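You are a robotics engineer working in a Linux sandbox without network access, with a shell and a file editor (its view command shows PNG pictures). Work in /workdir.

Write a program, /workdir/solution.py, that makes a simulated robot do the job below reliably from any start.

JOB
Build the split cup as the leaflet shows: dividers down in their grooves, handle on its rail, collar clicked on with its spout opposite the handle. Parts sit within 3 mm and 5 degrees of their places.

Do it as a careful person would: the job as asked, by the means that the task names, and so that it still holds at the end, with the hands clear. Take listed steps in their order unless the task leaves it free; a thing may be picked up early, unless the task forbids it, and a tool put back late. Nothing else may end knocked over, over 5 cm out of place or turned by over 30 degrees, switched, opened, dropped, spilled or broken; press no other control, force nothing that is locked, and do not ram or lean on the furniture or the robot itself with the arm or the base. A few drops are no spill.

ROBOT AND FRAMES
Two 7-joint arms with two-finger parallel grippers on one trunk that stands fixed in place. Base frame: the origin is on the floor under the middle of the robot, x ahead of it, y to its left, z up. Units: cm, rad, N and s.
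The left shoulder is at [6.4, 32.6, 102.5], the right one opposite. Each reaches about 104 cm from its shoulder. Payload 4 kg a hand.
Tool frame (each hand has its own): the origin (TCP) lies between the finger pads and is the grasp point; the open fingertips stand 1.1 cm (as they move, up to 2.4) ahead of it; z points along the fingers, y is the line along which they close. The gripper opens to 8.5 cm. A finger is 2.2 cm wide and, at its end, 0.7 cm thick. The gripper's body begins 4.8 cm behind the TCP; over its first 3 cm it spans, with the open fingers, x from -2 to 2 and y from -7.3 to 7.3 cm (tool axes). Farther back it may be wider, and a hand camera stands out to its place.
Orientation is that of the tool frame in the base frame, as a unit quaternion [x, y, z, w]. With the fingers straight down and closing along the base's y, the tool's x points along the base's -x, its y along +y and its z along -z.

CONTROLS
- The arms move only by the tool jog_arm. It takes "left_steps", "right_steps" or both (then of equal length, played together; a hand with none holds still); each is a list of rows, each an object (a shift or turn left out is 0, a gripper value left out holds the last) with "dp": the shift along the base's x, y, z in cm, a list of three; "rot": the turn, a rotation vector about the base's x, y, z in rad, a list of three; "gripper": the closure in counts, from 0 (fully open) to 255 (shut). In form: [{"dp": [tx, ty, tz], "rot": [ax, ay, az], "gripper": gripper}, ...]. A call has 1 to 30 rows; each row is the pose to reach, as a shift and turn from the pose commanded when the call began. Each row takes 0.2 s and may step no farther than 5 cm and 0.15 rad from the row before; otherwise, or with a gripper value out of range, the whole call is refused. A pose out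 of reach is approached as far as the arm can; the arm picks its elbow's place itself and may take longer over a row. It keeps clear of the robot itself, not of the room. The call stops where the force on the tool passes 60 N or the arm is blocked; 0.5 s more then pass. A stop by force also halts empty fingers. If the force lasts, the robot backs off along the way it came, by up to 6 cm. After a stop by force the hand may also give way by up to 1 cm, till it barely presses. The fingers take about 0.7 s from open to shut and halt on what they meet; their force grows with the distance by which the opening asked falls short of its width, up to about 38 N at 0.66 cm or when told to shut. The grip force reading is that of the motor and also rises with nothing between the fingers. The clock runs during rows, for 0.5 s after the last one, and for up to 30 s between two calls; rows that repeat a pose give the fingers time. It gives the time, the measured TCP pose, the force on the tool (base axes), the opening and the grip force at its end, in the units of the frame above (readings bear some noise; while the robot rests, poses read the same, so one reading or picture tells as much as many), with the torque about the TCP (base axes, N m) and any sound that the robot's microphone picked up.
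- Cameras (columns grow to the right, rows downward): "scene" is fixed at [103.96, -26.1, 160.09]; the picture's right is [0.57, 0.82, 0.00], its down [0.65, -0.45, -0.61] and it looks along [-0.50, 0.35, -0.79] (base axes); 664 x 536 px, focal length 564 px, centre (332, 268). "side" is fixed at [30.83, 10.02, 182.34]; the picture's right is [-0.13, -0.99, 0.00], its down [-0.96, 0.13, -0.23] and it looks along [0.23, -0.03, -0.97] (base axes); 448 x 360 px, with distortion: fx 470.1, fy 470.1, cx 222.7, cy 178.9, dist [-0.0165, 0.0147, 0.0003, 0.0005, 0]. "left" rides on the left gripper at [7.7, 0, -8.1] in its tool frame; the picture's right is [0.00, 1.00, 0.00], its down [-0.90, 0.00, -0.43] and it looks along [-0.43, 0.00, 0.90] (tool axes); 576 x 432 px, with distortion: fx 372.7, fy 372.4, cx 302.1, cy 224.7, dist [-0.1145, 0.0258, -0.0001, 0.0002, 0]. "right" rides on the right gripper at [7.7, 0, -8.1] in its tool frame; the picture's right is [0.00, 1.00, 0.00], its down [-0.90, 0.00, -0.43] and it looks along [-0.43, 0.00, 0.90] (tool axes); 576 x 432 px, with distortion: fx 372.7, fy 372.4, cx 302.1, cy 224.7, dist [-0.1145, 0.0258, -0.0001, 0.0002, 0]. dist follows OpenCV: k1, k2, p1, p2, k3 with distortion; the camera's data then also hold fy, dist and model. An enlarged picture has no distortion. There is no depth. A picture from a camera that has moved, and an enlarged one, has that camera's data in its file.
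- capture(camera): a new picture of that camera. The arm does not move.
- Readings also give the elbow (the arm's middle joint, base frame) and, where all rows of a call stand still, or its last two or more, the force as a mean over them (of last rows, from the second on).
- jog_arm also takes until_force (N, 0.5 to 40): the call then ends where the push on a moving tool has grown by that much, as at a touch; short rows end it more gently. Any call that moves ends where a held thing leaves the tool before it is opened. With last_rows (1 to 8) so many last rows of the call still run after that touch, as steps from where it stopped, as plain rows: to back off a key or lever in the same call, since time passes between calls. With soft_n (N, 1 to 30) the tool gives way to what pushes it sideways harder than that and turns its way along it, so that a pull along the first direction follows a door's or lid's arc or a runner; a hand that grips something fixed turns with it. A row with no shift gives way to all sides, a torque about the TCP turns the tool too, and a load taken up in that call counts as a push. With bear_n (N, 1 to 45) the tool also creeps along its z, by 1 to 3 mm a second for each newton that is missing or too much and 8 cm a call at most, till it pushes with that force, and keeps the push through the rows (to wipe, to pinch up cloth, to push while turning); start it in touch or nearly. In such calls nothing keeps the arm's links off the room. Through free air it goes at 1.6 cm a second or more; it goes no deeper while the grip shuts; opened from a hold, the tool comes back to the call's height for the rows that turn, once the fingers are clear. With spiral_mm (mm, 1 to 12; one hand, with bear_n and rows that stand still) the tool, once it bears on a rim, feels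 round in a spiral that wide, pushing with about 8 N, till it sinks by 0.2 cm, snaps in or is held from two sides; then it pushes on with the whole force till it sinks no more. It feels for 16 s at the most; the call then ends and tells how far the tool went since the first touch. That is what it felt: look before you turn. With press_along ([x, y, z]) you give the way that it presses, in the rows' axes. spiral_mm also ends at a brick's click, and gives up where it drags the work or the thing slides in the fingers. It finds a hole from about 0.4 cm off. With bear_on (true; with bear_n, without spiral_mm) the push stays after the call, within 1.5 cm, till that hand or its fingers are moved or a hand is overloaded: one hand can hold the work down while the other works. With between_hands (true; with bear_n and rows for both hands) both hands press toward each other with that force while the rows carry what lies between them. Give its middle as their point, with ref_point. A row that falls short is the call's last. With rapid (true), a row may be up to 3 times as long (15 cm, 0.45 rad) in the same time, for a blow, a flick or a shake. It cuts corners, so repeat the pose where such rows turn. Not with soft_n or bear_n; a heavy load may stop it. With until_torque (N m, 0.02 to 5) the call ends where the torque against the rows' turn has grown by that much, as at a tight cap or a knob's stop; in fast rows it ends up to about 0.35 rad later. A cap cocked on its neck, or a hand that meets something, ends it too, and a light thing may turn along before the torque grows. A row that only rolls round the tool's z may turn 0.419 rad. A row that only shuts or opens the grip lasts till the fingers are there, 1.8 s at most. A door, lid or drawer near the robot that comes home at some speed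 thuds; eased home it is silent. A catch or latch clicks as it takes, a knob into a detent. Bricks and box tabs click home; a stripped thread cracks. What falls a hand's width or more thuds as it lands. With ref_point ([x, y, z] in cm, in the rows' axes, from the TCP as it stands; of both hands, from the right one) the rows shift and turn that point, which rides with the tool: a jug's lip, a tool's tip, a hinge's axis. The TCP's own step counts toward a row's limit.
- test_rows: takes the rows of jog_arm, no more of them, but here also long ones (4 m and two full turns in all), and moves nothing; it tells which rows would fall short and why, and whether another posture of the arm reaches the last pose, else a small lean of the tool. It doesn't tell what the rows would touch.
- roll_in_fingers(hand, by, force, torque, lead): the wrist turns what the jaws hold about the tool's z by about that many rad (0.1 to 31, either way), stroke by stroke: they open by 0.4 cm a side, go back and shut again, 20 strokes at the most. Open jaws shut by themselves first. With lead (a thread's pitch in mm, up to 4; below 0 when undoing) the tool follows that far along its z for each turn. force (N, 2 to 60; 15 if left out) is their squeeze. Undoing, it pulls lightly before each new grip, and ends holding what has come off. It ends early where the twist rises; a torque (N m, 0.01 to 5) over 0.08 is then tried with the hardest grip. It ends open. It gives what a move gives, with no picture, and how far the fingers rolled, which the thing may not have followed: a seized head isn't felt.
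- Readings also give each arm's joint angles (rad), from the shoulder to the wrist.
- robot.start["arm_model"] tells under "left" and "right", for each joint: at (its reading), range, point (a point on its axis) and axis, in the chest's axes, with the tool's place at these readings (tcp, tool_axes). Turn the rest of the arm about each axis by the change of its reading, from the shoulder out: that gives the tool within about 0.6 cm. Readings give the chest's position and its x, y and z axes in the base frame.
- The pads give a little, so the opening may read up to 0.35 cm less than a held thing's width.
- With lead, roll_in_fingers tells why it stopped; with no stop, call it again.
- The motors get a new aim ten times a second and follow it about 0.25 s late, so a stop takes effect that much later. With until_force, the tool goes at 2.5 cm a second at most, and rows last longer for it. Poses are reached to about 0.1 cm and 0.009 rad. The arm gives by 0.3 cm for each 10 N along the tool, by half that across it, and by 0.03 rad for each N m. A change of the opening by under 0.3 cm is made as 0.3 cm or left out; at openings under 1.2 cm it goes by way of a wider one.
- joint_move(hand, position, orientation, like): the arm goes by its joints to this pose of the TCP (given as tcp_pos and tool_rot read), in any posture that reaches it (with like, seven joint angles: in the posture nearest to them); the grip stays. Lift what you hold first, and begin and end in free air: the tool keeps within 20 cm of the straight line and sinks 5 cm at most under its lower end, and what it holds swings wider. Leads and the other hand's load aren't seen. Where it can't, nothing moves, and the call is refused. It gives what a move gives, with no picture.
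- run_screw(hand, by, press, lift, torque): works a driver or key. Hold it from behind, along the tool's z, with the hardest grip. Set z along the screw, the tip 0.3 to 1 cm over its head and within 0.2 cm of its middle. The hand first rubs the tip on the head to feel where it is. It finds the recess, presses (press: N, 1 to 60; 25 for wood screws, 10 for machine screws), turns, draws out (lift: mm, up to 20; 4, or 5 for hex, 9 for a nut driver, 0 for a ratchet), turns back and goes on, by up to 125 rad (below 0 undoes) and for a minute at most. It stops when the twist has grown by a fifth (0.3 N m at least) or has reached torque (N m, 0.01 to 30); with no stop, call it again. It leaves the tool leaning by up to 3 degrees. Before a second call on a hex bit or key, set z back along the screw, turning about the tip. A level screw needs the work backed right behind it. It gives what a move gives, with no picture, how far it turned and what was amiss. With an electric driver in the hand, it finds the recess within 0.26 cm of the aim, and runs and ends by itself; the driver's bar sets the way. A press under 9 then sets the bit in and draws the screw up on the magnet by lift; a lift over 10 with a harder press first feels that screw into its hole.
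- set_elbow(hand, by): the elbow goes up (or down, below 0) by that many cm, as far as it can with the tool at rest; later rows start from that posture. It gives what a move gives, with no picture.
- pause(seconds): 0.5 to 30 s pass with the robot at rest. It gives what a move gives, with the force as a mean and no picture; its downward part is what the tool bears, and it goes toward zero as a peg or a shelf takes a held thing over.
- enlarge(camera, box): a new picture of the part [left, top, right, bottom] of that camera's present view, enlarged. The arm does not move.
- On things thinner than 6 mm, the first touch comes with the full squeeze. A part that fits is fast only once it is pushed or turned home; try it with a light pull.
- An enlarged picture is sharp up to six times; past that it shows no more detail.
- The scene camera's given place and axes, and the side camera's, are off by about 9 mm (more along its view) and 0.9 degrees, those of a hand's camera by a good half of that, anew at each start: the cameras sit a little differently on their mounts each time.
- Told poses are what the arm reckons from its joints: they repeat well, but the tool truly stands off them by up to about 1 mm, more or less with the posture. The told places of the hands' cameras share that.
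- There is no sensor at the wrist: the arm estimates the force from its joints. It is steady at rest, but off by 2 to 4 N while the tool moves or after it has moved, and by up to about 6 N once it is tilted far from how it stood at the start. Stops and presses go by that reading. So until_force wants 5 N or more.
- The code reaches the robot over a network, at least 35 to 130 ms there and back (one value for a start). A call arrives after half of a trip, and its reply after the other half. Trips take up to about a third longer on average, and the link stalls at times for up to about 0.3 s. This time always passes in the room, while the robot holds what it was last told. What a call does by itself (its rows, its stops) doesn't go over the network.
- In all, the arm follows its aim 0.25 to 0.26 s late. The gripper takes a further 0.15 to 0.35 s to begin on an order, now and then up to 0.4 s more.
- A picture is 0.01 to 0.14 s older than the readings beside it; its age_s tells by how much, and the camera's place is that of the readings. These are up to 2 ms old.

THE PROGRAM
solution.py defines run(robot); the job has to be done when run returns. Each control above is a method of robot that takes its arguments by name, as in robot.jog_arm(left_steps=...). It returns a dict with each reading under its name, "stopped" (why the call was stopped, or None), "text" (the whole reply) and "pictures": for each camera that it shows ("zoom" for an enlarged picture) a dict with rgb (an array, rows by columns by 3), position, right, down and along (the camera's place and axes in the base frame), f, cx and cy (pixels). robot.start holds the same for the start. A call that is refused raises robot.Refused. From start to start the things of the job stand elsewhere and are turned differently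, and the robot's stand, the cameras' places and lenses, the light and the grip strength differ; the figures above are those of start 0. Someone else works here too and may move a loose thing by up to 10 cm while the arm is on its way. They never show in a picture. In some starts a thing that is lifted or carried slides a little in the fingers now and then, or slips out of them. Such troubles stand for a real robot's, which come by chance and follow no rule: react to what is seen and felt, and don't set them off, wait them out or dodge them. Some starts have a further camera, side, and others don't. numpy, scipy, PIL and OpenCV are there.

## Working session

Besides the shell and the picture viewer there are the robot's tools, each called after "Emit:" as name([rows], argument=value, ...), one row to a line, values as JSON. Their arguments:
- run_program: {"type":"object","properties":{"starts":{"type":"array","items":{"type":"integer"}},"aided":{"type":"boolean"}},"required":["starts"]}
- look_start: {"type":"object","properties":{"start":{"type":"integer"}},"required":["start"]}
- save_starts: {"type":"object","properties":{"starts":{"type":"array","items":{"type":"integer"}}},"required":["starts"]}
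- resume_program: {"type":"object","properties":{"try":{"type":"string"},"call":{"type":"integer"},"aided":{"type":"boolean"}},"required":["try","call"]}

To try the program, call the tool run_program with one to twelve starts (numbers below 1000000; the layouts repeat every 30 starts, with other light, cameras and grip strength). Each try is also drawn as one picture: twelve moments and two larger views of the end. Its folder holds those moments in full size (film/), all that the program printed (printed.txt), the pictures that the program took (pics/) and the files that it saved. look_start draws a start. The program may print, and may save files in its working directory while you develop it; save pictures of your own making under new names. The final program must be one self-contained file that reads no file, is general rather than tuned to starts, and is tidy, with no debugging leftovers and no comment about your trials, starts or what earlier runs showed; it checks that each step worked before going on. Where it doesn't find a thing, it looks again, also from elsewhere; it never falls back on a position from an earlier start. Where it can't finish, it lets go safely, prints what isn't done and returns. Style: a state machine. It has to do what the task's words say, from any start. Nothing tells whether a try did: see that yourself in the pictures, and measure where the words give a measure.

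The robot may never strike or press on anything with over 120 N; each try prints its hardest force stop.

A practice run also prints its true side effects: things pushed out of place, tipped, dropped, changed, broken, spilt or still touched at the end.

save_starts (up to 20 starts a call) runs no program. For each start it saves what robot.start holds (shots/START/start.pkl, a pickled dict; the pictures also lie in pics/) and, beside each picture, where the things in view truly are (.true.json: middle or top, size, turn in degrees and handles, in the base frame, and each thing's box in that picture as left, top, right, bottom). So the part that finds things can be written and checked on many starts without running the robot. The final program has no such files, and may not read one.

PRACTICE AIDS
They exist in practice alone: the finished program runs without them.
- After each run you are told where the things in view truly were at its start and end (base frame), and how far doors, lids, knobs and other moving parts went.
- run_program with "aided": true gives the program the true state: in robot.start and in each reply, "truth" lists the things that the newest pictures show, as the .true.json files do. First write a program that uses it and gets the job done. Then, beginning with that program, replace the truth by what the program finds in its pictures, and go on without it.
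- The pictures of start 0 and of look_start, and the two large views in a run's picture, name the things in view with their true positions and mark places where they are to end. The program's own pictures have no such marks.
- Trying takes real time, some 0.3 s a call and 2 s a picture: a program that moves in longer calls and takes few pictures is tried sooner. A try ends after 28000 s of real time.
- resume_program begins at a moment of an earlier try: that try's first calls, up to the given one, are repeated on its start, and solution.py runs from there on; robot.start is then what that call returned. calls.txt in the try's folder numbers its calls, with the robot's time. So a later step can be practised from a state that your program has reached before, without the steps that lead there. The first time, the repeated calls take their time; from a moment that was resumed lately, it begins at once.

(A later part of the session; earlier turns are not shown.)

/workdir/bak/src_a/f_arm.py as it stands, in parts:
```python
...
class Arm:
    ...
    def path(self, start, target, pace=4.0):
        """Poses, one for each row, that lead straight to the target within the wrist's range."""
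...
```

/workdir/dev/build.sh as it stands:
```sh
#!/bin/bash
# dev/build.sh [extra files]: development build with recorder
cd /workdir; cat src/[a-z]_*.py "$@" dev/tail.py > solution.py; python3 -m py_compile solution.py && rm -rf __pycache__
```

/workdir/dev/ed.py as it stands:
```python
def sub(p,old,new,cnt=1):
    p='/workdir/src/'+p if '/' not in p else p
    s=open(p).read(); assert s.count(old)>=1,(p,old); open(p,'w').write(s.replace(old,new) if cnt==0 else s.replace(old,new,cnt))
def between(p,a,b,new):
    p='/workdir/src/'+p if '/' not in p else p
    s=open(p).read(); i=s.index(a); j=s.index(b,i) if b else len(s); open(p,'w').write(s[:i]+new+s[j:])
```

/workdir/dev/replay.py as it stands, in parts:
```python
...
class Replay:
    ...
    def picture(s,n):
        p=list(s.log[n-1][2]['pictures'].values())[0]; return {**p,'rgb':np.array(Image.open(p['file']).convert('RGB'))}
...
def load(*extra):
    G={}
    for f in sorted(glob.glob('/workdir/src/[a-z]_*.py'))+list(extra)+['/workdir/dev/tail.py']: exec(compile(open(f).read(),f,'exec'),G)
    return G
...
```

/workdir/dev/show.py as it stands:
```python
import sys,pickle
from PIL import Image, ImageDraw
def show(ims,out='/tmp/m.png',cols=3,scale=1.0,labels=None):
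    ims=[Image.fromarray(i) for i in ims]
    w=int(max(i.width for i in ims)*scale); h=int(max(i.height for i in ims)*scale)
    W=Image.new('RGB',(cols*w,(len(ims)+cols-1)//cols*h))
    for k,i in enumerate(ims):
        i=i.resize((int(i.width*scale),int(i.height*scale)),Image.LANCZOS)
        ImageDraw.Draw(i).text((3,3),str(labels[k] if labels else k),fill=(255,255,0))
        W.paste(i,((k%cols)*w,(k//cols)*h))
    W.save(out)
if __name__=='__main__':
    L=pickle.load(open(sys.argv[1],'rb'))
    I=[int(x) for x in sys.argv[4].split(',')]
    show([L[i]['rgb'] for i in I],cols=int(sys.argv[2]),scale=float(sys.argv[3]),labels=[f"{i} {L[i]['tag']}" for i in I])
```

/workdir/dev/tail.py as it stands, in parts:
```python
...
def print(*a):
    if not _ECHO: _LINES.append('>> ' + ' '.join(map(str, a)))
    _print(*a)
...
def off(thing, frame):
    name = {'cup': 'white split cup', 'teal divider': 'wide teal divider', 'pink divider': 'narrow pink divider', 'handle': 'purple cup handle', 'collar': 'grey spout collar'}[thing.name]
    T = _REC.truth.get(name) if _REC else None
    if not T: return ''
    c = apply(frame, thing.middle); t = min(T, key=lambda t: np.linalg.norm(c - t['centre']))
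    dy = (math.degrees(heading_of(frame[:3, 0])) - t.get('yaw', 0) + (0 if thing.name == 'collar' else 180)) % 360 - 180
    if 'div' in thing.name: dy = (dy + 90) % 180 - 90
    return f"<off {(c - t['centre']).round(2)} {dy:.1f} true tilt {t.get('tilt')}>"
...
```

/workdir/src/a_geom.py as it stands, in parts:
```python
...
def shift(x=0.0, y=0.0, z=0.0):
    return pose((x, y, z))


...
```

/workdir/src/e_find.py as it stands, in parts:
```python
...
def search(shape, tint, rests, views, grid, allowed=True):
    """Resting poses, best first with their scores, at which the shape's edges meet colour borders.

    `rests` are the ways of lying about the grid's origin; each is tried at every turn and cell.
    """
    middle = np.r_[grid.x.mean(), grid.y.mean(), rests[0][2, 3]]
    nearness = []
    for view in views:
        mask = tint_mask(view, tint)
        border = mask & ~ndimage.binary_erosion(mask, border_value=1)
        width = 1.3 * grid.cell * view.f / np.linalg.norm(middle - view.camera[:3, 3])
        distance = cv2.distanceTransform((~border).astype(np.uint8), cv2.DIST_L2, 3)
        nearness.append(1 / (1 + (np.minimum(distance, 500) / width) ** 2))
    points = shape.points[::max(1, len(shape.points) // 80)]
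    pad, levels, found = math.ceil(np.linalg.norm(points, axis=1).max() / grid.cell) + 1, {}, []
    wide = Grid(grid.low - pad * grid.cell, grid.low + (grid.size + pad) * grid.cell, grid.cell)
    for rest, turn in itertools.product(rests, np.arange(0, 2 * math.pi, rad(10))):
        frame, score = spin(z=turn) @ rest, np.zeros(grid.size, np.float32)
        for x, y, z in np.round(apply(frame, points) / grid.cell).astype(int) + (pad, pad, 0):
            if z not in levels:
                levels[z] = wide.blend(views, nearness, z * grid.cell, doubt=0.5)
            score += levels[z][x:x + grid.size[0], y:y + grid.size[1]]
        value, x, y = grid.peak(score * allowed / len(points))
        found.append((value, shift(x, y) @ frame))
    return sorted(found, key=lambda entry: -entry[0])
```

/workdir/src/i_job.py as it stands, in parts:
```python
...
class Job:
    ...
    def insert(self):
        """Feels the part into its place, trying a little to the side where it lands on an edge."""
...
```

```bash
cd /workdir && cat > dev/coarse.py <<'EOF'
"""python3 dev/coarse.py RUN...: replays up to the second map and prints coarse poses that are off."""
import sys,io,contextlib,re; sys.path.insert(0,'/workdir/dev')
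from replay import *
class Stop(BaseException): pass
for run in sys.argv[1:]:
    G=load(); J=G['Job']
    def stop(s): raise Stop
    J.choose=stop; buf=io.StringIO()
    try:
        with contextlib.redirect_stdout(buf): G['run'](Replay(run,None))
    except (Stop,End) as e: why=repr(e)
    L=[l for l in buf.getvalue().splitlines() if 'coarse' in l]; bad=0
    for l in L:
        m=re.search(r'tilt ([\d.]+) <off \[(.*?)\] (\S+) true tilt (\S+)>',l)
        if not m: print(l); continue
        d=np.linalg.norm([float(v) for v in m[2].split()]); 
        if d>1.5 or abs(float(m[1])-float(m[4]))>20: print('   ',l[:140])
    print(run,len(L),why[:40])
EOF
ls runs | grep -E '^02[3-6]' | tr '\n' ' '; (python3 dev/coarse.py $(ls runs | grep ^026 | head -6) > /tmp/c1.txt 2>&1 &  python3 dev/coarse.py $(ls runs | grep ^026 | tail -6) > /tmp/c2.txt 2>&1; wait); cat /tmp/c1.txt /tmp/c2.txt
```

```text
023_start13 024_start1 024_start10 024_start11 024_start12 024_start14 024_start2 024_start3 024_start4 024_start6 024_start7 024_start8 024_start9 025_start10 025_start3 025_start42 025_start49 025_start51 025_start52 025_start58 025_start59 025_start6 025_start60 025_start8 025_start95 026_start15 026_start16 026_start17 026_start18 026_start20 026_start23 026_start49 026_start51 026_start52 026_start59 026_start6 026_start95 026_start15 12 Stop()
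    [28] coarse pink divider 0.65 [65.73 19.   75.6 ] yaw -100.0 tilt 0.0 <off [ 1.03  0.3  -1.3 ] -5.0 true tilt 0>
    [28] coarse handle 0.63 [ 70.23 -13.    79.26] yaw 180.0 tilt 90.0 <off [ 1.03 -0.5  -1.75] 9.0 true tilt 0>
    [28] coarse collar 0.63 [ 60.21 -33.16  75.56] yaw -120.0 tilt 0.0 <off [ 0.83 -0.9  -1.22] -3.0 true tilt 12>
    [52] coarse handle 0.65 [ 69.86 -13.43  80.26] yaw 170.0 tilt 90.0 <off [ 0.7  -0.5  -0.74] -1.0 true tilt 0>
026_start16 12 Stop()
026_start17 12 Stop()
    [29] coarse pink divider 0.65 [62.93 15.5  75.65] yaw -90.0 tilt 25.0 <off [-0.51 -0.1  -1.75] -6.0 true tilt 0>
    [29] coarse handle 0.61 [ 50.7  -29.45  75.6 ] yaw -160.0 tilt 0.0 <off [-0.01 -1.1  -1.3 ] 174.0 true tilt 0>
    [29] coarse collar 0.7 [ 67.16 -33.    75.56] yaw 180.0 tilt 0.0 <off [ 1.29 -1.7  -1.32] 1.0 true tilt 0>
026_start18 12 Stop()
    [28] coarse handle 0.58 [56.56 -8.25 80.26] yaw 150.0 tilt 90.0 <off [ 0.5  -0.3  -0.75] 4.0 true tilt 0>
026_start20 12 Stop()
    [28] coarse teal divider 0.63 [66.53 39.   75.6 ] yaw 90.0 tilt 0.0 <off [ 1.13  0.4  -1.3 ] -3.0 true tilt 0>
    [28] coarse teal divider 0.6 [58.53 26.5  75.6 ] yaw 90.0 tilt 0.0 <off [ 0.93  0.   -1.3 ] -3.0 true tilt 0>
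    [28] coarse pink divider 0.61 [67.03 27.   75.6 ] yaw 90.0 tilt 0.0 <off [ 0.93  0.   -1.3 ] -3.0 true tilt 0>
    [28] coarse collar 0.62 [ 59.65 -14.74  75.56] yaw 130.0 tilt 0.0 <off [-1.17  0.1  -1.32] 100.0 true tilt 0>
    [52] coarse handle 0.56 [53.93 -0.33 80.02] yaw -120.0 tilt 90.0 <off [-0.32  0.2  -0.98] -164.0 true tilt 0>
026_start23 12 Stop()
026_start49 12 Stop()
    [28] coarse teal divider 0.7 [78.12 36.   75.6 ] yaw 90.0 tilt 0.0 <off [ 1.42  0.7  -1.3 ] 0.0 true tilt 0>
    [28] coarse teal divider 0.69 [69.62 24.5  75.6 ] yaw 90.0 tilt 0.0 <off [ 1.42  0.8  -1.3 ] 0.0 true tilt 0>
    [28] coarse pink divider 0.68 [69.62 36.   75.6 ] yaw -90.0 tilt 0.0 <off [ 1.42  0.7  -1.3 ] 0.0 true tilt 0>
    [28] coarse pink divider 0.65 [78.12 24.   75.6 ] yaw -90.0 tilt 0.0 <off [ 1.42  0.3  -1.3 ] 0.0 true tilt 0>
    [28] coarse handle 0.64 [65.07 -8.51 75.6 ] yaw 70.0 tilt 0.0 <off [ 1.22  0.2  -1.3 ] -172.0 true tilt 0>
    [28] coarse collar 0.74 [ 74.24 -25.74  75.56] yaw 130.0 tilt 0.0 <off [ 1.02 -1.   -1.32] 40.0 true tilt 0>
026_start51 12 Stop()
    [28] coarse teal divider 0.7 [63.8 34.5 75.6] yaw 90.0 tilt 0.0 <off [ 0.8  0.8 -1.3] -1.0 true tilt 0>
    [28] coarse teal divider 0.66 [71.8 46.  75.6] yaw -90.0 tilt 0.0 <off [ 0.5  0.6 -1.3] -1.0 true tilt 0>
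    [28] coarse pink divider 0.69 [72.3 34.5 75.6] yaw -90.0 tilt 0.0 <off [ 0.8  0.7 -1.3] -1.0 true tilt 0>
    [28] coarse pink divider 0.61 [63.8 46.  75.6] yaw -90.0 tilt 0.0 <off [ 1.   0.7 -1.3] -1.0 true tilt 0>
026_start52 12 Stop()
    [29] coarse teal divider 0.64 [75.54 32.5  74.6 ] yaw -90.0 tilt 0.0 <off [ 0.54  0.5  -2.3 ] 0.0 true tilt 0>
    [29] coarse teal divider 0.57 [67.04 21.   74.6 ] yaw -90.0 tilt 0.0 <off [ 0.64  0.5  -2.3 ] 0.0 true tilt 0>
    [29] coarse pink divider 0.59 [67.54 31.5  74.6 ] yaw -120.0 tilt 0.0 <off [ 1.04 -0.6  -2.3 ] -30.0 true tilt 0>
    [29] coarse pink divider 0.59 [76.54 20.   74.6 ] yaw -120.0 tilt 0.0 <off [ 1.64 -0.4  -2.3 ] -30.0 true tilt 0>
    [29] coarse handle 0.59 [ 64.04 -22.6   74.6 ] yaw 90.0 tilt 0.0 <off [ 0.84 -0.5  -2.3 ] 14.0 true tilt 0>
    [29] coarse collar 0.45 [ 73.01 -33.5   74.56] yaw 180.0 tilt 0.0 <off [ 0.14 -0.5  -2.22] 164.0 true tilt 10>
026_start59 12 Stop()
    [29] coarse collar 0.69 [ 65.3  -13.    75.56] yaw 180.0 tilt 0.0 <off [ 0.83 -0.3  -1.32] -3.0 true tilt 0>
026_start6 12 Stop()
    [28] coarse handle 0.65 [72.44  4.   80.26] yaw 0.0 tilt 90.0 <off [ 0.64  0.1  -0.75] 171.0 true tilt 0>
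026_start95 12 Stop()
```

```bash
cd /workdir && python3 - <<'EOF'
import sys; sys.path.insert(0,'/workdir/dev')
from ed import sub, between
sub('e_find.py','''        found.append((value, shift(x, y) @ frame))
''','''        found.append((value if rest[2, 2] > 0.99 else 0.92 * value, shift(x, y) @ frame))
''')
sub('e_find.py','''each is tried at every turn and cell.
''','''each is tried at every turn and cell.
    Standing upright counts as a little likelier than the others.
''')
EOF
(python3 dev/coarse.py 026_start16 026_start23 024_start12 > /tmp/c1.txt 2>&1 &  python3 dev/coarse.py 026_start20 026_start95 026_start18 > /tmp/c2.txt 2>&1; wait); cat /tmp/c1.txt /tmp/c2.txt | grep -v "tilt 0.0 <.*true tilt 0>"; dev/build.sh dev/inject.py; cp -r src bak/src_f
```

```text
    [28] coarse collar 0.63 [ 60.21 -33.16  75.56] yaw -120.0 tilt 0.0 <off [ 0.83 -0.9  -1.22] -3.0 true tilt 12>
026_start16 12 Stop()
026_start23 12 Stop()
024_start12 0 End('diverged at call 3: test_rows for j
026_start20 12 Stop()
026_start95 12 Stop()
026_start18 12 Stop()
```

Emit:
run_program(starts=[16,19,21,22,24,25,26,28,29,31,32,33], aided=true)

```text
start 16: the program ran to its end; ended at 1206 s after 840 calls; force stops 0; side effects: none; picture: runs/028_start16/film.png
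truly, at the start (base frame, cm): white split cup middle [62.4, 3.2, 80.2], turned -54.0 degrees; narrow pink divider middle [57.3, 31.0, 82.2], turned -95.0 degrees; wide teal divider middle [56.3, 19.4, 82.2], turned -95.0 degrees; wide teal divider middle [65.7, 30.3, 82.2], turned -95.0 degrees; narrow pink divider middle [64.7, 18.7, 82.2], turned -95.0 degrees; purple cup handle middle [66.7, -12.5, 79.4], turned 171.0 degrees; grey spout collar middle [58.9, -33.1, 78.1], turned 63.0 degrees; cup parts board middle [62.2, -20.5, 76.4], turned -90.0 degrees; divider stand middle [60.7, 24.9, 77.6], turned -95.0 degrees
truly, at the end (base frame, cm): white split cup middle [70.2, 1.1, 80.2], turned -166.0 degrees; narrow pink divider middle [71.3, -1.3, 81.7], turned 14.0 degrees; wide teal divider middle [70.9, 0.4, 81.7], turned 14.0 degrees; wide teal divider middle [70.6, 2.2, 81.7], turned 14.0 degrees; narrow pink divider middle [70.0, 3.7, 81.7], turned 14.0 degrees; purple cup handle middle [64.2, -0.3, 79.9], turned -166.0 degrees; grey spout collar middle [71.6, 1.5, 84.6], turned -167.0 degrees
truly, parts that move: kitchen scale tare button slides from 0 (shut) to 2 (open) mm: -0 at the start, -0 to -0 on the way, -0 at the end
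setback in align: the pink divider has slipped out of the fingers
setback in align: the cup has been moved
setback in recover: the pink divider has slipped out of the fingers
setback in pick: the right arm did not get to [48. -9. 82.]
setback in recover: the pink divider has slipped out of the fingers
setback in hand_over: the right arm did not get to [55. -4. 84.]
setback in recover: the pink divider has slipped out of the fingers
setback in align: the handle has slipped out of the fingers
setback in align: the collar is not seen in the fingers
the split cup is built
cpu 150

start 19: the program ran to its end; ended at 1150 s after 843 calls; force stops 0; side effects: none; picture: runs/028_start19/film.png
truly, at the start (base frame, cm): white split cup middle [62.8, 3.4, 80.2], turned -82.0 degrees; narrow pink divider middle [56.5, 31.3, 82.2], turned -87.0 degrees; wide teal divider middle [57.1, 19.7, 82.2], turned -87.0 degrees; wide teal divider middle [65.0, 31.7, 82.2], turned -87.0 degrees; narrow pink divider middle [65.6, 20.1, 82.2], turned -87.0 degrees; purple cup handle middle [69.3, -4.6, 77.0], turned -34.0 degrees; grey spout collar middle [65.4, -32.2, 78.0], turned -45.0 degrees; cup parts board middle [60.5, -19.5, 76.4], turned -92.0 degrees
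truly, at the end (base frame, cm): white split cup middle [56.6, 0.1, 80.2], turned -113.0 degrees; narrow pink divider middle [60.7, 26.7, 80.0], turned 179.0 degrees; wide teal divider middle [57.6, 0.2, 81.7], turned -113.0 degrees; wide teal divider middle [56.0, 0.8, 81.7], turned 67.0 degrees; narrow pink divider middle [65.5, 20.1, 82.2], turned -87.0 degrees; purple cup handle middle [69.3, -4.6, 77.0], turned -34.0 degrees; grey spout collar middle [65.4, -32.2, 78.0], turned -45.0 degrees; divider stand middle [60.8, 25.7, 77.6], turned -87.0 degrees
setback in align: the pink divider has slipped out of the fingers
setback in pick: the fingers did not close on the pink divider
setback in pick: the pink divider has been moved
setback in pick: the pink divider has been moved
setback in pick: the fingers did not close on the pink divider
setback in pick: the fingers did not close on the pink divider
setback in pick: the fingers did not close on the pink divider
setback in pick: the fingers did not close on the pink divider
setback in pick: the fingers did not close on the pink divider
setback in pick: the fingers did not close on the pink divider
setback in pick: the fingers did not close on the pink divider
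setback in pick: the fingers did not close on the pink divider
not done: pink divider not in place, pink divider not in place, handle not in place, collar not in place, collar not clicked on
cpu 150

start 21: the program ran to its end; ended at 1183 s after 838 calls; force stops 0; side effects: none; picture: runs/028_start21/film.png
truly, at the start (base frame, cm): white split cup middle [71.2, 4.9, 80.2], turned -123.0 degrees; narrow pink divider middle [68.2, 35.3, 82.2], turned -90.0 degrees; wide teal divider middle [68.2, 23.7, 82.2], turned -90.0 degrees; wide teal divider middle [76.7, 35.3, 82.2], turned -90.0 degrees; narrow pink divider middle [76.7, 23.7, 82.2], turned -90.0 degrees; purple cup handle middle [64.4, -7.2, 79.4], turned -118.0 degrees; grey spout collar middle [72.6, -24.0, 78.2], turned -90.0 degrees; cup parts board middle [70.9, -17.4, 76.4], turned -85.0 degrees
truly, at the end (base frame, cm): white split cup middle [64.3, 7.4, 80.2], turned -114.0 degrees; narrow pink divider middle [74.2, 4.0, 79.1], turned 173.0 degrees; wide teal divider middle [65.3, 7.5, 81.7], turned -114.0 degrees; wide teal divider middle [63.7, 8.2, 81.7], turned -114.0 degrees; narrow pink divider middle [69.3, 5.7, 81.3], turned -115.0 degrees; purple cup handle middle [64.4, -7.2, 79.4], turned -118.0 degrees; grey spout collar middle [72.6, -24.0, 78.2], turned -90.0 degrees
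setback in align: the pink divider has slipped out of the fingers
setback in pick: the pink divider has been moved
setback in locate: the pink divider is not where it was
setback in locate: the pink divider is not where it was
setback in locate: the pink divider is not where it was
setback in locate: the pink divider is not where it was
setback in locate: the pink divider is not where it was
setback in locate: the pink divider is not where it was
setback in locate: the pink divider is not where it was
setback in locate: the pink divider is not where it was
setback in locate: the pink divider is not where it was
setback in align: the cup has been moved
not done: pink divider not in place, handle not in place, collar not in place, collar not clicked on
cpu 169

start 22: the program ran to its end; ended at 642 s after 457 calls; force stops 0; side effects: none; picture: runs/028_start22/film.png
truly, at the start (base frame, cm): white split cup middle [67.8, 17.1, 80.2], turned -27.0 degrees; narrow pink divider middle [62.8, 45.3, 82.2], turned -89.0 degrees; wide teal divider middle [63.0, 33.7, 82.2], turned -89.0 degrees; wide teal divider middle [71.3, 45.4, 82.2], turned -89.0 degrees; narrow pink divider middle [71.5, 33.8, 82.2], turned -89.0 degrees; purple cup handle middle [72.1, 2.0, 79.4], turned 35.0 degrees; grey spout collar middle [59.3, -4.7, 78.2], turned -84.0 degrees; divider stand middle [66.9, 39.5, 77.6], turned -89.0 degrees; cup parts board middle [67.2, -5.5, 76.4], turned -90.0 degrees
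truly, at the end (base frame, cm): white split cup middle [61.1, 13.3, 80.2], turned -113.0 degrees; narrow pink divider middle [63.6, 12.7, 81.7], turned 67.0 degrees; wide teal divider middle [62.2, 13.4, 81.7], turned -113.0 degrees; wide teal divider middle [60.5, 14.2, 81.7], turned 67.0 degrees; narrow pink divider middle [58.9, 14.7, 81.7], turned 67.0 degrees; purple cup handle middle [58.7, 7.6, 79.9], turned -113.0 degrees; grey spout collar middle [61.7, 14.7, 84.6], turned -113.0 degrees; divider stand middle [66.7, 39.5, 77.6], turned -89.0 degrees
setback in align: the collar has slipped out of the fingers
the split cup is built
cpu 79

start 24: the program ran to its end; ended at 693 s after 500 calls; force stops 0; side effects: none; picture: runs/028_start24/film.png
truly, at the start (base frame, cm): white split cup middle [57.1, 4.3, 80.2], turned -104.0 degrees; narrow pink divider middle [51.7, 30.8, 82.2], turned -87.0 degrees; wide teal divider middle [52.3, 19.2, 82.2], turned -87.0 degrees; wide teal divider middle [60.1, 31.3, 82.2], turned -87.0 degrees; narrow pink divider middle [60.8, 19.7, 82.2], turned -87.0 degrees; purple cup handle middle [64.5, -14.1, 79.4], turned -126.0 degrees; grey spout collar middle [50.0, -12.0, 78.1], turned 102.0 degrees; cup parts board middle [57.2, -20.5, 76.4], turned -90.0 degrees; divider stand middle [56.0, 25.2, 77.6], turned -87.0 degrees; split cup leaflet middle [77.5, 2.0, 89.5], turned -90.0 degrees
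truly, at the end (base frame, cm): white split cup middle [51.2, 4.4, 80.2], turned -113.0 degrees; narrow pink divider middle [53.8, 3.9, 81.7], turned 67.0 degrees; wide teal divider middle [52.3, 4.6, 81.7], turned 67.0 degrees; wide teal divider middle [50.6, 5.4, 81.7], turned 67.0 degrees; narrow pink divider middle [49.1, 6.0, 81.7], turned 67.0 degrees; purple cup handle middle [48.8, -1.2, 79.9], turned -113.0 degrees; grey spout collar middle [51.8, 5.8, 84.6], turned -114.0 degrees; divider stand middle [55.9, 25.2, 77.6], turned -87.0 degrees
setback in pick: the cup has been moved
setback in align: the collar has slipped out of the fingers
the split cup is built
cpu 85

start 25: the program ran to its end; ended at 607 s after 447 calls; force stops 0; side effects: none; picture: runs/028_start25/film.png
truly, at the start (base frame, cm): white split cup middle [64.1, 16.3, 80.2], turned 37.0 degrees; narrow pink divider middle [56.3, 45.3, 82.2], turned -84.0 degrees; wide teal divider middle [57.5, 33.8, 82.2], turned -84.0 degrees; wide teal divider middle [64.7, 46.2, 82.2], turned -84.0 degrees; narrow pink divider middle [66.0, 34.7, 82.2], turned -84.0 degrees; purple cup handle middle [57.5, 2.2, 79.4], turned 166.0 degrees; grey spout collar middle [55.3, -16.4, 78.2], turned 164.0 degrees; cup parts board middle [61.6, -9.6, 76.4], turned -89.0 degrees; divider stand middle [60.9, 39.9, 77.6], turned -84.0 degrees
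truly, at the end (base frame, cm): white split cup middle [56.0, 15.5, 80.2], turned -114.0 degrees; narrow pink divider middle [58.6, 14.9, 81.7], turned 66.0 degrees; wide teal divider middle [57.0, 15.5, 81.7], turned 66.0 degrees; wide teal divider middle [55.3, 16.3, 81.7], turned -114.0 degrees; narrow pink divider middle [53.8, 17.0, 81.7], turned -114.0 degrees; purple cup handle middle [53.4, 9.8, 79.9], turned -114.0 degrees; grey spout collar middle [56.6, 16.8, 84.6], turned -115.0 degrees; divider stand middle [62.0, 35.7, 77.6], turned -81.0 degrees
setback in align: the teal divider has slipped out of the fingers
the split cup is built
cpu 61

start 26: the program ran to its end; ended at 759 s after 532 calls; force stops 0; side effects: none; picture: runs/028_start26/film.png
truly, at the start (base frame, cm): white split cup middle [69.6, 4.4, 80.2], turned 103.0 degrees; narrow pink divider middle [61.6, 30.3, 82.2], turned -87.0 degrees; wide teal divider middle [62.2, 18.7, 82.2], turned -87.0 degrees; wide teal divider middle [70.1, 30.8, 82.2], turned -87.0 degrees; narrow pink divider middle [70.7, 19.2, 82.2], turned -87.0 degrees; purple cup handle middle [69.7, -11.3, 79.4], turned 164.0 degrees; grey spout collar middle [61.0, -22.5, 78.2], turned 1.0 degrees; cup parts board middle [67.2, -20.5, 76.4], turned -90.0 degrees
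truly, at the end (base frame, cm): white split cup middle [61.9, -1.1, 80.2], turned -113.0 degrees; narrow pink divider middle [64.5, -1.6, 81.7], turned -113.0 degrees; wide teal divider middle [62.9, -0.9, 81.7], turned 67.0 degrees; wide teal divider middle [61.2, -0.2, 81.7], turned 67.0 degrees; narrow pink divider middle [59.7, 0.5, 81.7], turned 67.0 degrees; purple cup handle middle [59.5, -6.8, 79.9], turned -113.0 degrees; grey spout collar middle [61.2, -0.2, 84.6], turned -21.0 degrees
truly, parts that move: kitchen scale tare button slides from 0 (shut) to 2 (open) mm: -0 at the start, -0 to -0 on the way, -0 at the end
setback in align: the collar has slipped out of the fingers
setback in align: the collar is not seen in the fingers
the split cup is built
cpu 106

start 28: the program ran to its end; ended at 874 s after 695 calls; force stops 0; side effects: none; picture: runs/028_start28/film.png
truly, at the start (base frame, cm): white split cup middle [67.0, 15.9, 80.2], turned 173.0 degrees; narrow pink divider middle [62.0, 44.3, 82.2], turned -86.0 degrees; wide teal divider middle [62.8, 32.7, 82.2], turned -86.0 degrees; wide teal divider middle [70.5, 44.9, 82.2], turned -86.0 degrees; narrow pink divider middle [71.3, 33.3, 82.2], turned -86.0 degrees; purple cup handle middle [71.1, 3.1, 79.4], turned 159.0 degrees; grey spout collar middle [67.8, -17.8, 78.2], turned -170.0 degrees; divider stand middle [66.4, 38.8, 77.6], turned -86.0 degrees; cup parts board middle [65.3, -6.5, 76.4], turned -87.0 degrees
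truly, at the end (base frame, cm): white split cup middle [61.5, 13.4, 80.2], turned -114.0 degrees; narrow pink divider middle [67.7, 38.1, 78.2], turned -86.0 degrees; wide teal divider middle [62.5, 13.5, 81.7], turned 66.0 degrees; wide teal divider middle [60.9, 14.3, 81.7], turned 66.0 degrees; narrow pink divider middle [71.7, 28.0, 82.2], turned -84.0 degrees; purple cup handle middle [71.1, 3.1, 79.4], turned 159.0 degrees; grey spout collar middle [67.8, -17.8, 78.2], turned -170.0 degrees; divider stand middle [66.3, 38.7, 77.6], turned -86.0 degrees
setback in align: the pink divider has slipped out of the fingers
setback in locate: the pink divider cannot be taken as it lies
setback in locate: the pink divider cannot be taken as it lies
setback in locate: the pink divider cannot be taken as it lies
setback in locate: the pink divider cannot be taken as it lies
setback in locate: the pink divider cannot be taken as it lies
setback in locate: the pink divider cannot be taken as it lies
setback in locate: the pink divider cannot be taken as it lies
setback in locate: the pink divider cannot be taken as it lies
setback in locate: the pink divider cannot be taken as it lies
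setback in locate: the pink divider cannot be taken as it lies
setback in locate: the pink divider cannot be taken as it lies
not done: pink divider not in place, pink divider not in place, handle not in place, collar not in place, collar not clicked on
cpu 154

start 29: the program ran to its end; ended at 1154 s after 834 calls; force stops 0; side effects: sc handle on the floor; picture: runs/028_start29/film.png
truly, at the start (base frame, cm): white split cup middle [72.1, 4.0, 80.2], turned -78.0 degrees; narrow pink divider middle [66.5, 32.1, 82.2], turned -90.0 degrees; wide teal divider middle [66.4, 20.5, 82.2], turned -90.0 degrees; wide teal divider middle [75.0, 32.0, 82.2], turned -90.0 degrees; narrow pink divider middle [74.9, 20.4, 82.2], turned -90.0 degrees; purple cup handle middle [63.2, -20.5, 79.4], turned 76.0 degrees; grey spout collar middle [71.9, -33.0, 78.1], turned -164.0 degrees
truly, at the end (base frame, cm): white split cup middle [66.5, -0.7, 80.2], turned -116.0 degrees; narrow pink divider middle [69.2, -1.3, 81.7], turned -116.0 degrees; wide teal divider middle [67.6, -0.6, 81.7], turned -116.0 degrees; wide teal divider middle [66.0, 0.2, 81.7], turned -116.0 degrees; narrow pink divider middle [64.5, 1.0, 81.7], turned -116.0 degrees; purple cup handle middle [39.6, 46.5, 1.0], turned 125.0 degrees; grey spout collar middle [71.9, -33.0, 78.1], turned -164.0 degrees
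truly, parts that move: kitchen scale tare button slides from 0 (shut) to 2 (open) mm: -0 at the start, -0 to -0 on the way, -0 at the end
setback in align: the handle has slipped out of the fingers
setback in locate: the handle is not where it was
setback in locate: the handle is not where it was
setback in locate: the handle is not where it was
setback in locate: the handle is not where it was
setback in locate: the handle is not where it was
setback in locate: the handle is not where it was
setback in locate: the handle is not where it was
setback in locate: the handle is not where it was
setback in locate: the handle is not where it was
setback in locate: the handle is not where it was
setback in locate: the handle is not where it was
not done: handle not in place, collar not in place, collar not clicked on
cpu 190

start 31: the program ran to its end; ended at 649 s after 471 calls; force stops 0; side effects: none; picture: runs/028_start31/film.png
truly, at the start (base frame, cm): white split cup middle [62.2, 8.4, 80.2], turned 125.0 degrees; narrow pink divider middle [56.8, 37.5, 82.2], turned -87.0 degrees; wide teal divider middle [57.3, 25.9, 82.2], turned -87.0 degrees; wide teal divider middle [65.3, 37.9, 82.2], turned -87.0 degrees; narrow pink divider middle [65.8, 26.3, 82.2], turned -87.0 degrees; purple cup handle middle [67.8, -6.9, 79.4], turned -40.0 degrees; grey spout collar middle [63.2, -25.9, 78.2], turned 71.0 degrees; cup parts board middle [61.2, -17.3, 76.4], turned -89.0 degrees; divider stand middle [61.0, 31.9, 77.6], turned -87.0 degrees; split cup leaflet middle [82.5, 7.0, 89.5], turned -90.0 degrees
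truly, at the end (base frame, cm): white split cup middle [56.0, 1.5, 80.2], turned -114.0 degrees; narrow pink divider middle [58.6, 1.0, 81.7], turned 66.0 degrees; wide teal divider middle [55.4, 2.5, 81.7], turned 66.0 degrees; wide teal divider middle [57.1, 1.6, 81.7], turned 66.0 degrees; narrow pink divider middle [53.8, 3.0, 81.7], turned -114.0 degrees; purple cup handle middle [53.5, -4.1, 79.9], turned -114.0 degrees; grey spout collar middle [56.6, 2.9, 84.6], turned -114.0 degrees; divider stand middle [61.0, 31.9, 77.6], turned -87.0 degrees
truly, parts that move: kitchen scale tare button slides from 0 (shut) to 2 (open) mm: -0 at the start, -0 to -0 on the way, -0 at the end
setback in align: the teal divider has slipped out of the fingers
the split cup is built
cpu 76

start 32: the program ran to its end; ended at 799 s after 619 calls; force stops 0; side effects: none; picture: runs/028_start32/film.png
truly, at the start (base frame, cm): white split cup middle [71.4, 17.1, 80.2], turned -87.0 degrees; narrow pink divider middle [61.6, 47.2, 82.2], turned -87.0 degrees; wide teal divider middle [62.3, 35.6, 82.2], turned -87.0 degrees; wide teal divider middle [70.1, 47.7, 82.2], turned -87.0 degrees; narrow pink divider middle [70.8, 36.1, 82.2], turned -87.0 degrees; purple cup handle middle [58.2, 4.8, 79.4], turned -134.0 degrees; grey spout collar middle [69.5, -14.0, 78.2], turned -88.0 degrees; cup parts board middle [66.3, -4.1, 76.4], turned -85.0 degrees; divider stand middle [65.9, 41.6, 77.6], turned -87.0 degrees
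truly, at the end (base frame, cm): white split cup middle [61.0, 17.5, 80.2], turned -114.0 degrees; narrow pink divider middle [61.6, 47.2, 82.2], turned -87.0 degrees; wide teal divider middle [71.3, 25.0, 76.1], turned -93.0 degrees; wide teal divider middle [70.1, 47.7, 82.2], turned -87.0 degrees; narrow pink divider middle [70.8, 36.1, 82.2], turned -87.0 degrees; purple cup handle middle [58.2, 4.8, 79.4], turned -134.0 degrees; grey spout collar middle [69.5, -14.0, 78.2], turned -88.0 degrees; divider stand middle [65.9, 41.6, 77.6], turned -87.0 degrees
setback in align: the teal divider has slipped out of the fingers
setback in locate: the teal divider cannot be taken as it lies
setback in locate: the teal divider cannot be taken as it lies
setback in locate: the teal divider cannot be taken as it lies
setback in locate: the teal divider cannot be taken as it lies
setback in locate: the teal divider cannot be taken as it lies
setback in locate: the teal divider cannot be taken as it lies
setback in locate: the teal divider cannot be taken as it lies
setback in locate: the teal divider cannot be taken as it lies
setback in locate: the teal divider cannot be taken as it lies
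setback in locate: the teal divider cannot be taken as it lies
setback in locate: the teal divider cannot be taken as it lies
not done: teal divider not in place, teal divider not in place, pink divider not in place, pink divider not in place, handle not in place, collar not in place, collar not clicked on
cpu 150

start 33: the program ran to its end; ended at 796 s after 620 calls; force stops 0; side effects: none; picture: runs/028_start33/film.png
truly, at the start (base frame, cm): white split cup middle [68.0, -4.8, 80.2], turned 143.0 degrees; narrow pink divider middle [61.2, 27.2, 82.2], turned -91.0 degrees; wide teal divider middle [61.0, 15.6, 82.2], turned -91.0 degrees; wide teal divider middle [69.7, 27.1, 82.2], turned -91.0 degrees; narrow pink divider middle [69.5, 15.5, 82.2], turned -91.0 degrees; purple cup handle middle [61.6, -19.1, 79.4], turned 23.0 degrees; grey spout collar middle [70.2, -37.2, 78.2], turned 134.0 degrees; divider stand middle [65.1, 21.4, 77.6], turned -91.0 degrees
truly, at the end (base frame, cm): white split cup middle [61.0, -0.6, 80.2], turned -115.0 degrees; narrow pink divider middle [61.2, 27.2, 82.2], turned -91.0 degrees; wide teal divider middle [58.9, 0.0, 86.8], turned -89.0 degrees; wide teal divider middle [62.1, -0.5, 81.7], turned 65.0 degrees; narrow pink divider middle [69.5, 15.5, 82.2], turned -91.0 degrees; purple cup handle middle [61.6, -19.1, 79.4], turned 23.0 degrees; grey spout collar middle [70.2, -37.2, 78.2], turned 134.0 degrees
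setback in align: the teal divider has slipped out of the fingers
setback in locate: the teal divider is not where it was
setback in locate: the teal divider is not where it was
setback in insert: the teal divider did not go down
setback in locate: the teal divider is not where it was
setback in locate: the teal divider was not found
setback in locate: the teal divider was not found
setback in locate: the teal divider was not found
setback in locate: the teal divider was not found
setback in locate: the teal divider was not found
setback in locate: the teal divider was not found
setback in locate: the teal divider was not found
not done: teal divider not in place, pink divider not in place, pink divider not in place, handle not in place, collar not in place, collar not clicked on
cpu 122
```

```bash
cd /workdir && for s in 19 21 28 32 33 29 26; do echo "=== $s"; awk '/INJECTED/{f=1} f' runs/028_start$s/notes.txt | grep -v "view \|STATE\|rim\|table\|mount\|^\[[0-9]*\] $" | awk -v s=$s '!(/coarse (handle|collar)/ && s!=29 && s!=26)' | head -13 | cut -c1-215; done
```

```text
=== 19
[204] INJECTED at [61.96 14.57 80.5 ] yaw 92.4 tilt 0.1
>> setback in align: the pink divider has slipped out of the fingers
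[233] coarse pink divider 0.73 [65.71 20.   76.65] yaw -90.0 tilt 0.0 <off [ 0.21 -0.1  -0.25] -3.0 true tilt 0>
[233] coarse pink divider 0.6 [63.45 26.   76.7 ] yaw -90.0 tilt 25.0 <off [ 0.51 -0.7   1.5 ] -89.0 true tilt 90>
[243] check pink divider 0.0 t [0. 0. 0.] r [ 0. -0. -0.] <off [ -6.27 -20.48  -0.45] -25.4 true tilt 0>
[243] coarse pink divider 0.73 [65.71 20.   76.65] yaw -90.0 tilt 0.0 <off [ 0.21 -0.1  -0.25] -3.0 true tilt 0>
[243] coarse pink divider 0.6 [63.45 26.   76.7 ] yaw -90.0 tilt 25.0 <off [ 0.51 -0.7   1.5 ] -89.0 true tilt 90>
[252] loose pink divider [(0.45), (0.45), (0.33), (0.21), (0.18), (0.2), (0.2), (0.16), (0.33), (0.33), (0.22), (0.18), (0.3), (0.19), (0.18), (0.18), (0.1), (0.06), (0.31), (0.31)] [60.69 24.54 76.91] yaw -90.9 til
[255] loose pink divider [(0.39), (0.39), (0.15), (0.2), (0.18), (0.17), (0.61), (0.6), (0.16), (0.18), (0.09), (0.21), (0.03), (0.05), (0.13), (0.29), (0.16), (0.16), (0.06), (0.06)] [57.78 25.41 75.71] yaw 88.8 ti
[255] plan left 1.89 grasp t [ 0.21  0.   10.68] r [179.32  -0.   -15.69] goal [59.23 -0.38 76.45] yaw 67.6 tilt 0.0
[259] before grasp 0.68 t [-0.06  0.05 -0.01] r [ 0.28  0.09 -0.13] <off [-0.98 -1.4   0.63] 89.7 true tilt 90>
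[262] gripped 0.0 28.5 [ 1.6 -0.3 -1.1] t [0.04 0.01 0.01] r [ 0.16  0.48 -0.38]
>> setback in pick: the fingers did not close on the pink divider
=== 21
[196] INJECTED at [75.1  11.15 80.69] yaw 65.2 tilt 0.1
>> setback in align: the pink divider has slipped out of the fingers
[223] coarse pink divider 0.72 [76.63 23.5  76.56] yaw -90.0 tilt 0.0 <off [-0.07 -0.2  -0.34] 0.0 true tilt 0>
[223] coarse pink divider 0.59 [75.24  1.73 76.61] yaw -110.0 tilt 25.0 <off [-1.07 -1.5   2.31] 77.0 true tilt 90>
[235] check pink divider 0.0 t [0. 0. 0.] r [ 0.  0. -0.] <off [-5.04  1.72  2.53] 72.2 true tilt 90>
[235] coarse pink divider 0.72 [76.63 23.5  76.56] yaw -90.0 tilt 0.0 <off [-0.07 -0.2  -0.34] 0.0 true tilt 0>
[235] coarse pink divider 0.59 [75.24  1.73 76.61] yaw -110.0 tilt 25.0 <off [-1.07 -1.5   2.31] 77.0 true tilt 90>
[241] loose pink divider [(0.35), (0.36), (0.43), (0.45), (0.29), (0.1), (0.12), (0.12), (0.21), (0.28), (0.14), (0.19), (0.25), (0.22), (0.26), (0.23), (0.22), (0.24), (0.33), (0.46)] [74.36 -1.34 78.15] yaw 176.3 
[244] loose pink divider [(0.43), (0.59), (0.26), (0.15), (0.09), (0.12), (0.08), (0.12), (0.1), (0.07), (0.13), (0.4), (0.01), (0.16), (0.13), (0.09), (0.19), (0.12), (0.17), (0.16)] [73.75  4.35 76.88] yaw 83.1 ti
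[248] loose pink divider [(0.28), (0.7), (0.11), (0.1), (0.54), (0.56), (0.26), (0.37), (0.27), (0.33), (0.07), (0.2), (0.02), (0.03), (0.04), (0.27), (0.21), (0.2), (0.15), (0.13)] [73.51  4.61 74.34] yaw 82.8 tilt
[248] plan left 3.46 grasp t [ 0.    0.48 10.58] r [ 114.04 -114.04   24.24] goal [69.16  5.72 76.33] yaw 65.2 tilt 0.0
[252] before grasp 0.19 t [-0.07 -0.04 -0.02] r [-0.28 -0.15  0.07] <off [-0.21  0.48  0.5 ] 89.8 true tilt 90>
>> setback in pick: the pink divider has been moved
=== 28
[195] INJECTED at [66.52 29.49 80.45] yaw 94.9 tilt 0.5
>> setback in align: the pink divider has slipped out of the fingers
[223] coarse pink divider 0.79 [71.8  28.5  76.64] yaw -90.0 tilt 0.0 <off [ 0.1   0.5  -0.26] -6.0 true tilt 0>
[223] coarse pink divider 0.69 [62.5 38.5 77.8] yaw 90.0 tilt 90.0 <off [ 0.1  0.4 -0.4] -4.0 true tilt 90>
[235] check pink divider 0.0 t [ 0. -0.  0.] r [ 0. -0.  0.] <off [ -7.64 -15.05  -0.5 ] -29.2 true tilt 0>
[235] coarse pink divider 0.79 [71.8  28.5  76.64] yaw -90.0 tilt 0.0 <off [ 0.1   0.5  -0.26] -6.0 true tilt 0>
[235] coarse pink divider 0.69 [62.5 38.5 77.8] yaw 90.0 tilt 90.0 <off [ 0.1  0.4 -0.4] -4.0 true tilt 90>
[241] loose pink divider [(1.0), (1.0)] [62.47 37.73 78.19] yaw 94.5 tilt 90.0 <off [ 0.05  0.05 -0.01] 0.5 true tilt 90>
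>> setback in locate: the pink divider cannot be taken as it lies
[267] coarse pink divider 0.81 [71.8  28.5  76.64] yaw -80.0 tilt 0.0 <off [ 0.1   0.5  -0.26] 4.0 true tilt 0>
[267] coarse pink divider 0.68 [62.5 38.5 77.8] yaw 90.0 tilt 90.0 <off [ 0.1  0.4 -0.4] -4.0 true tilt 90>
[279] check pink divider 0.0 t [ 0. -0.  0.] r [ 0.  0. -0.] <off [ -7.63 -15.04  -0.48] -29.2 true tilt 0>
[279] coarse pink divider 0.81 [71.8  28.5  76.64] yaw -80.0 tilt 0.0 <off [ 0.1   0.5  -0.26] 4.0 true tilt 0>
=== 32
[113] INJECTED at [70.59 24.61 80.6 ] yaw 122.3 tilt 0.1
>> setback in align: the teal divider has slipped out of the fingers
[140] coarse teal divider 0.63 [70.33 48.   76.61] yaw -90.0 tilt 0.0 <off [ 0.23  0.3  -0.29] -3.0 true tilt 0>
[140] coarse teal divider 0.57 [66.03 25.   76.72] yaw 90.0 tilt 90.0 <off [0.03 0.   0.62] 3.0 true tilt 90>
[140] coarse pink divider 0.7 [70.83 36.   76.61] yaw -90.0 tilt 0.0 <off [ 0.03 -0.1  -0.29] -3.0 true tilt 0>
[140] coarse pink divider 0.56 [61.83 47.5  76.61] yaw 90.0 tilt 0.0 <off [ 0.23  0.3  -0.29] -3.0 true tilt 0>
[154] check teal divider 0.0 t [0. 0. 0.] r [ 0. -0. -0.] <off [-9.19 -7.32  5.54] -21.5 true tilt 90>
[154] coarse teal divider 0.63 [70.33 48.   76.61] yaw -90.0 tilt 0.0 <off [ 0.23  0.3  -0.29] -3.0 true tilt 0>
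[154] coarse teal divider 0.57 [66.03 25.   76.72] yaw 90.0 tilt 90.0 <off [0.03 0.   0.62] 3.0 true tilt 90>
[154] coarse pink divider 0.7 [70.83 36.   76.61] yaw -90.0 tilt 0.0 <off [ 0.03 -0.1  -0.29] -3.0 true tilt 0>
[154] coarse pink divider 0.56 [61.83 47.5  76.61] yaw 90.0 tilt 0.0 <off [ 0.23  0.3  -0.29] -3.0 true tilt 0>
[160] loose teal divider [(1.0), (1.0)] [66.12 25.42 75.99] yaw 86.8 tilt 90.1 <off [ 0.11  0.13 -0.12] -0.2 true tilt 90>
>> setback in locate: the teal divider cannot be taken as it lies
=== 33
[107] INJECTED at [62.14 -0.2  87.51] yaw 65.0 tilt 0.1
>> setback in align: the teal divider has slipped out of the fingers
[133] coarse teal divider 0.71 [70.07 27.5  76.59] yaw 90.0 tilt 0.0 <off [ 0.37  0.4  -0.31] 1.0 true tilt 0>
[133] coarse teal divider 0.44 [59.57  5.   76.59] yaw -160.0 tilt 0.0 <off [ 1.17  4.6  -2.71] 88.0 true tilt 90>
[133] coarse pink divider 0.74 [69.57 15.5  76.59] yaw 90.0 tilt 0.0 <off [ 0.07  0.   -0.31] 1.0 true tilt 0>
[133] coarse pink divider 0.72 [61.57 27.5  76.59] yaw 90.0 tilt 0.0 <off [ 0.37  0.3  -0.31] 1.0 true tilt 0>
[142] check teal divider 0.02 t [ 0.13  0.05 -0.03] r [-0.  0. -0.] <off [ 3.55 -0.89 -2.93] -46.9 true tilt 90>
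[142] coarse teal divider 0.71 [70.07 27.5  76.59] yaw 90.0 tilt 0.0 <off [ 0.37  0.4  -0.31] 1.0 true tilt 0>
[142] coarse teal divider 0.44 [59.57  5.   76.59] yaw -160.0 tilt 0.0 <off [ 1.17  4.6  -2.71] 88.0 true tilt 90>
[142] coarse pink divider 0.74 [69.57 15.5  76.59] yaw 90.0 tilt 0.0 <off [ 0.07  0.   -0.31] 1.0 true tilt 0>
[142] coarse pink divider 0.72 [61.57 27.5  76.59] yaw 90.0 tilt 0.0 <off [ 0.37  0.3  -0.31] 1.0 true tilt 0>
[155] loose teal divider [(0.31), (0.33), (0.28), (0.29), (0.24), (0.21), (0.02), (0.02), (0.06), (0.07), (0.15), (0.16), (0.16), (0.15), (0.16), (0.19), (0.07), (0.08), (0.21), (0.2)] [59.9   4.26 77.07] yaw -158.4
[159] loose teal divider [(0.27), (0.3), (0.33), (0.29), (0.11), (0.12), (0.11), (0.11), (0.16), (0.15), (0.24), (0.24), (0.15), (0.17), (0.2), (0.2), (0.17), (0.19), (0.06), (0.05)] [57.21  8.41 77.45] yaw 23.5 til
=== 29
[276] INJECTED at [ 65.4  -15.42  82.82] yaw 148.9 tilt 0.2
[277]    ! jog_arm ['heard: thud']
>> setback in align: the handle has slipped out of the fingers
[303] coarse handle 0.49 [84.86 -0.5  76.68] yaw 180.0 tilt 0.0 <off [ 43.66 -47.    78.18] 55.0 true tilt 90>
[303] coarse collar 0.67 [ 71.3  -33.67  76.64] yaw 10.0 tilt 0.0 <off [ 0.36 -0.5  -0.14] -6.0 true tilt 10>
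[312] check handle 0.0 t [-0.  0.  0.] r [ 0.  0. -0.] <off [ 24.25 -52.72  79.03] 119.1 true tilt 90>
[312] coarse handle 0.49 [84.86 -0.5  76.68] yaw 180.0 tilt 0.0 <off [ 43.66 -47.    78.18] 55.0 true tilt 90>
[312] coarse collar 0.67 [ 71.3  -33.67  76.64] yaw 10.0 tilt 0.0 <off [ 0.36 -0.5  -0.14] -6.0 true tilt 10>
[318] loose handle [(0.3), (0.49), (0.2), (0.41), (0.26), (0.26), (0.29), (0.4), (0.48), (0.47), (0.28), (0.32), (0.52), (0.47), (0.3), (0.26), (0.26), (0.46), (0.41), (0.44)] [88.22  1.73 76.36] yaw -114.2 tilt 3.1
[321] loose handle [(0.22), (0.2), (0.3), (0.2), (0.21), (0.18), (0.16), (0.13), (0.23), (0.22), (0.16), (0.19), (0.18), (0.19), (0.18), (0.16), (0.19), (0.2), (0.17), (0.17)] [87.23  1.62 77.45] yaw -109.2 tilt 9.9
[325] loose handle [(0.17), (0.16), (0.14), (0.21), (0.11), (0.14), (0.23), (0.19), (0.11), (0.13), (0.19), (0.16), (0.12), (0.18), (0.12), (0.17), (0.06), (0.17), (0.21), (0.25)] [84.87 -1.75 81.45] yaw -129.9 tilt
>> setback in locate: the handle is not where it was
[353] coarse handle 0.5 [84.86 -0.5  76.68] yaw 180.0 tilt 0.0 <off [ 43.66 -47.    78.18] 55.0 true tilt 90>
=== 26
[332] INJECTED at [ 66.73 -11.92  84.41] yaw 138.7 tilt 0.2
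>> setback in align: the collar has slipped out of the fingers
[360] collar on cup 0.48440828919410706 [ 77.15 -39.5   83.28] yaw -70.0 tilt 0.0 <off [ 10.58 -27.31   6.4 ] 142.0 true tilt 0>
[360] coarse collar 0.75 [ 67.98 -13.98  76.54] yaw 150.0 tilt 0.0 <off [ 0.24 -0.4  -0.34] 2.0 true tilt 0>
[369] check collar 0.34 t [-0.01  0.01  0.1 ] r [-0.  0.  0.] <off [-4.42 13.43  6.48] -80.4 true tilt 0>
[369] coarse collar 0.75 [ 67.98 -13.98  76.54] yaw 150.0 tilt 0.0 <off [ 0.24 -0.4  -0.34] 2.0 true tilt 0>
[375] loose collar [(0.67), (0.69)] [ 67.67 -13.71  76.86] yaw 44.7 tilt 0.1 <off [ 1.46  0.07 -0.03] -103.3 true tilt 0>
[375] plan right 0.47 grasp t [-4.4   0.    2.99] r [-127.28  127.28    0.  ] goal [62.12 -0.56 83.81] yaw 67.6 tilt 0.0
[380] before grasp 0.67 t [-0.01  0.01  0.03] r [-0.05  0.08 -0.19] <off [1.45 0.07 0.01] -103.5 true tilt 0>
[383] gripped 0.84 35.0 [-0.1 -0.3  2.4] t [-0.03  0.03  0.09] r [ 0.14 -0.03  0.19]
[384] lifted 0.84 [ 0.5  0.5 -0.7]
[385] route [[10.4, -16.8, 7.7], [13.9, -12.6, 7.7], [13.9, -12.6, 7.7], [13.9, -12.6, 17.5], [6.3, -4.6, 17.5], [6.3, -4.6, 14.5]]
[398] cup 0.82 t [-0.04  0.02  0.02] r [-0.    0.   -0.09] <off [-0.07 -0.06  0.05] 0.5 true tilt 0>
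```

```bash
cd /workdir && cat > dev/firstloose.py <<'EOF'
"""python3 dev/firstloose.py RUN...: the two close views of the first 'loose' fit after the drop."""
import sys,re; sys.path.insert(0,'/workdir/dev')
from replay import *
from show import show
ims=[];lab=[]
for run in sys.argv[1:]:
    R=Replay(run); t=open(f'/workdir/runs/{run}/notes.txt').read(); t=t[t.index('slipped out'):]
    n=int(re.search(r'\[(\d+)\] loose',t)[1]); ims.append(R.picture(n)['rgb']); lab.append(f'{run} {n}')
show(ims,cols=3,scale=0.8,labels=lab)
EOF
python3 dev/firstloose.py 028_start19 028_start21 028_start28 028_start32 028_start33 028_start26
```

```text
(no output)
```

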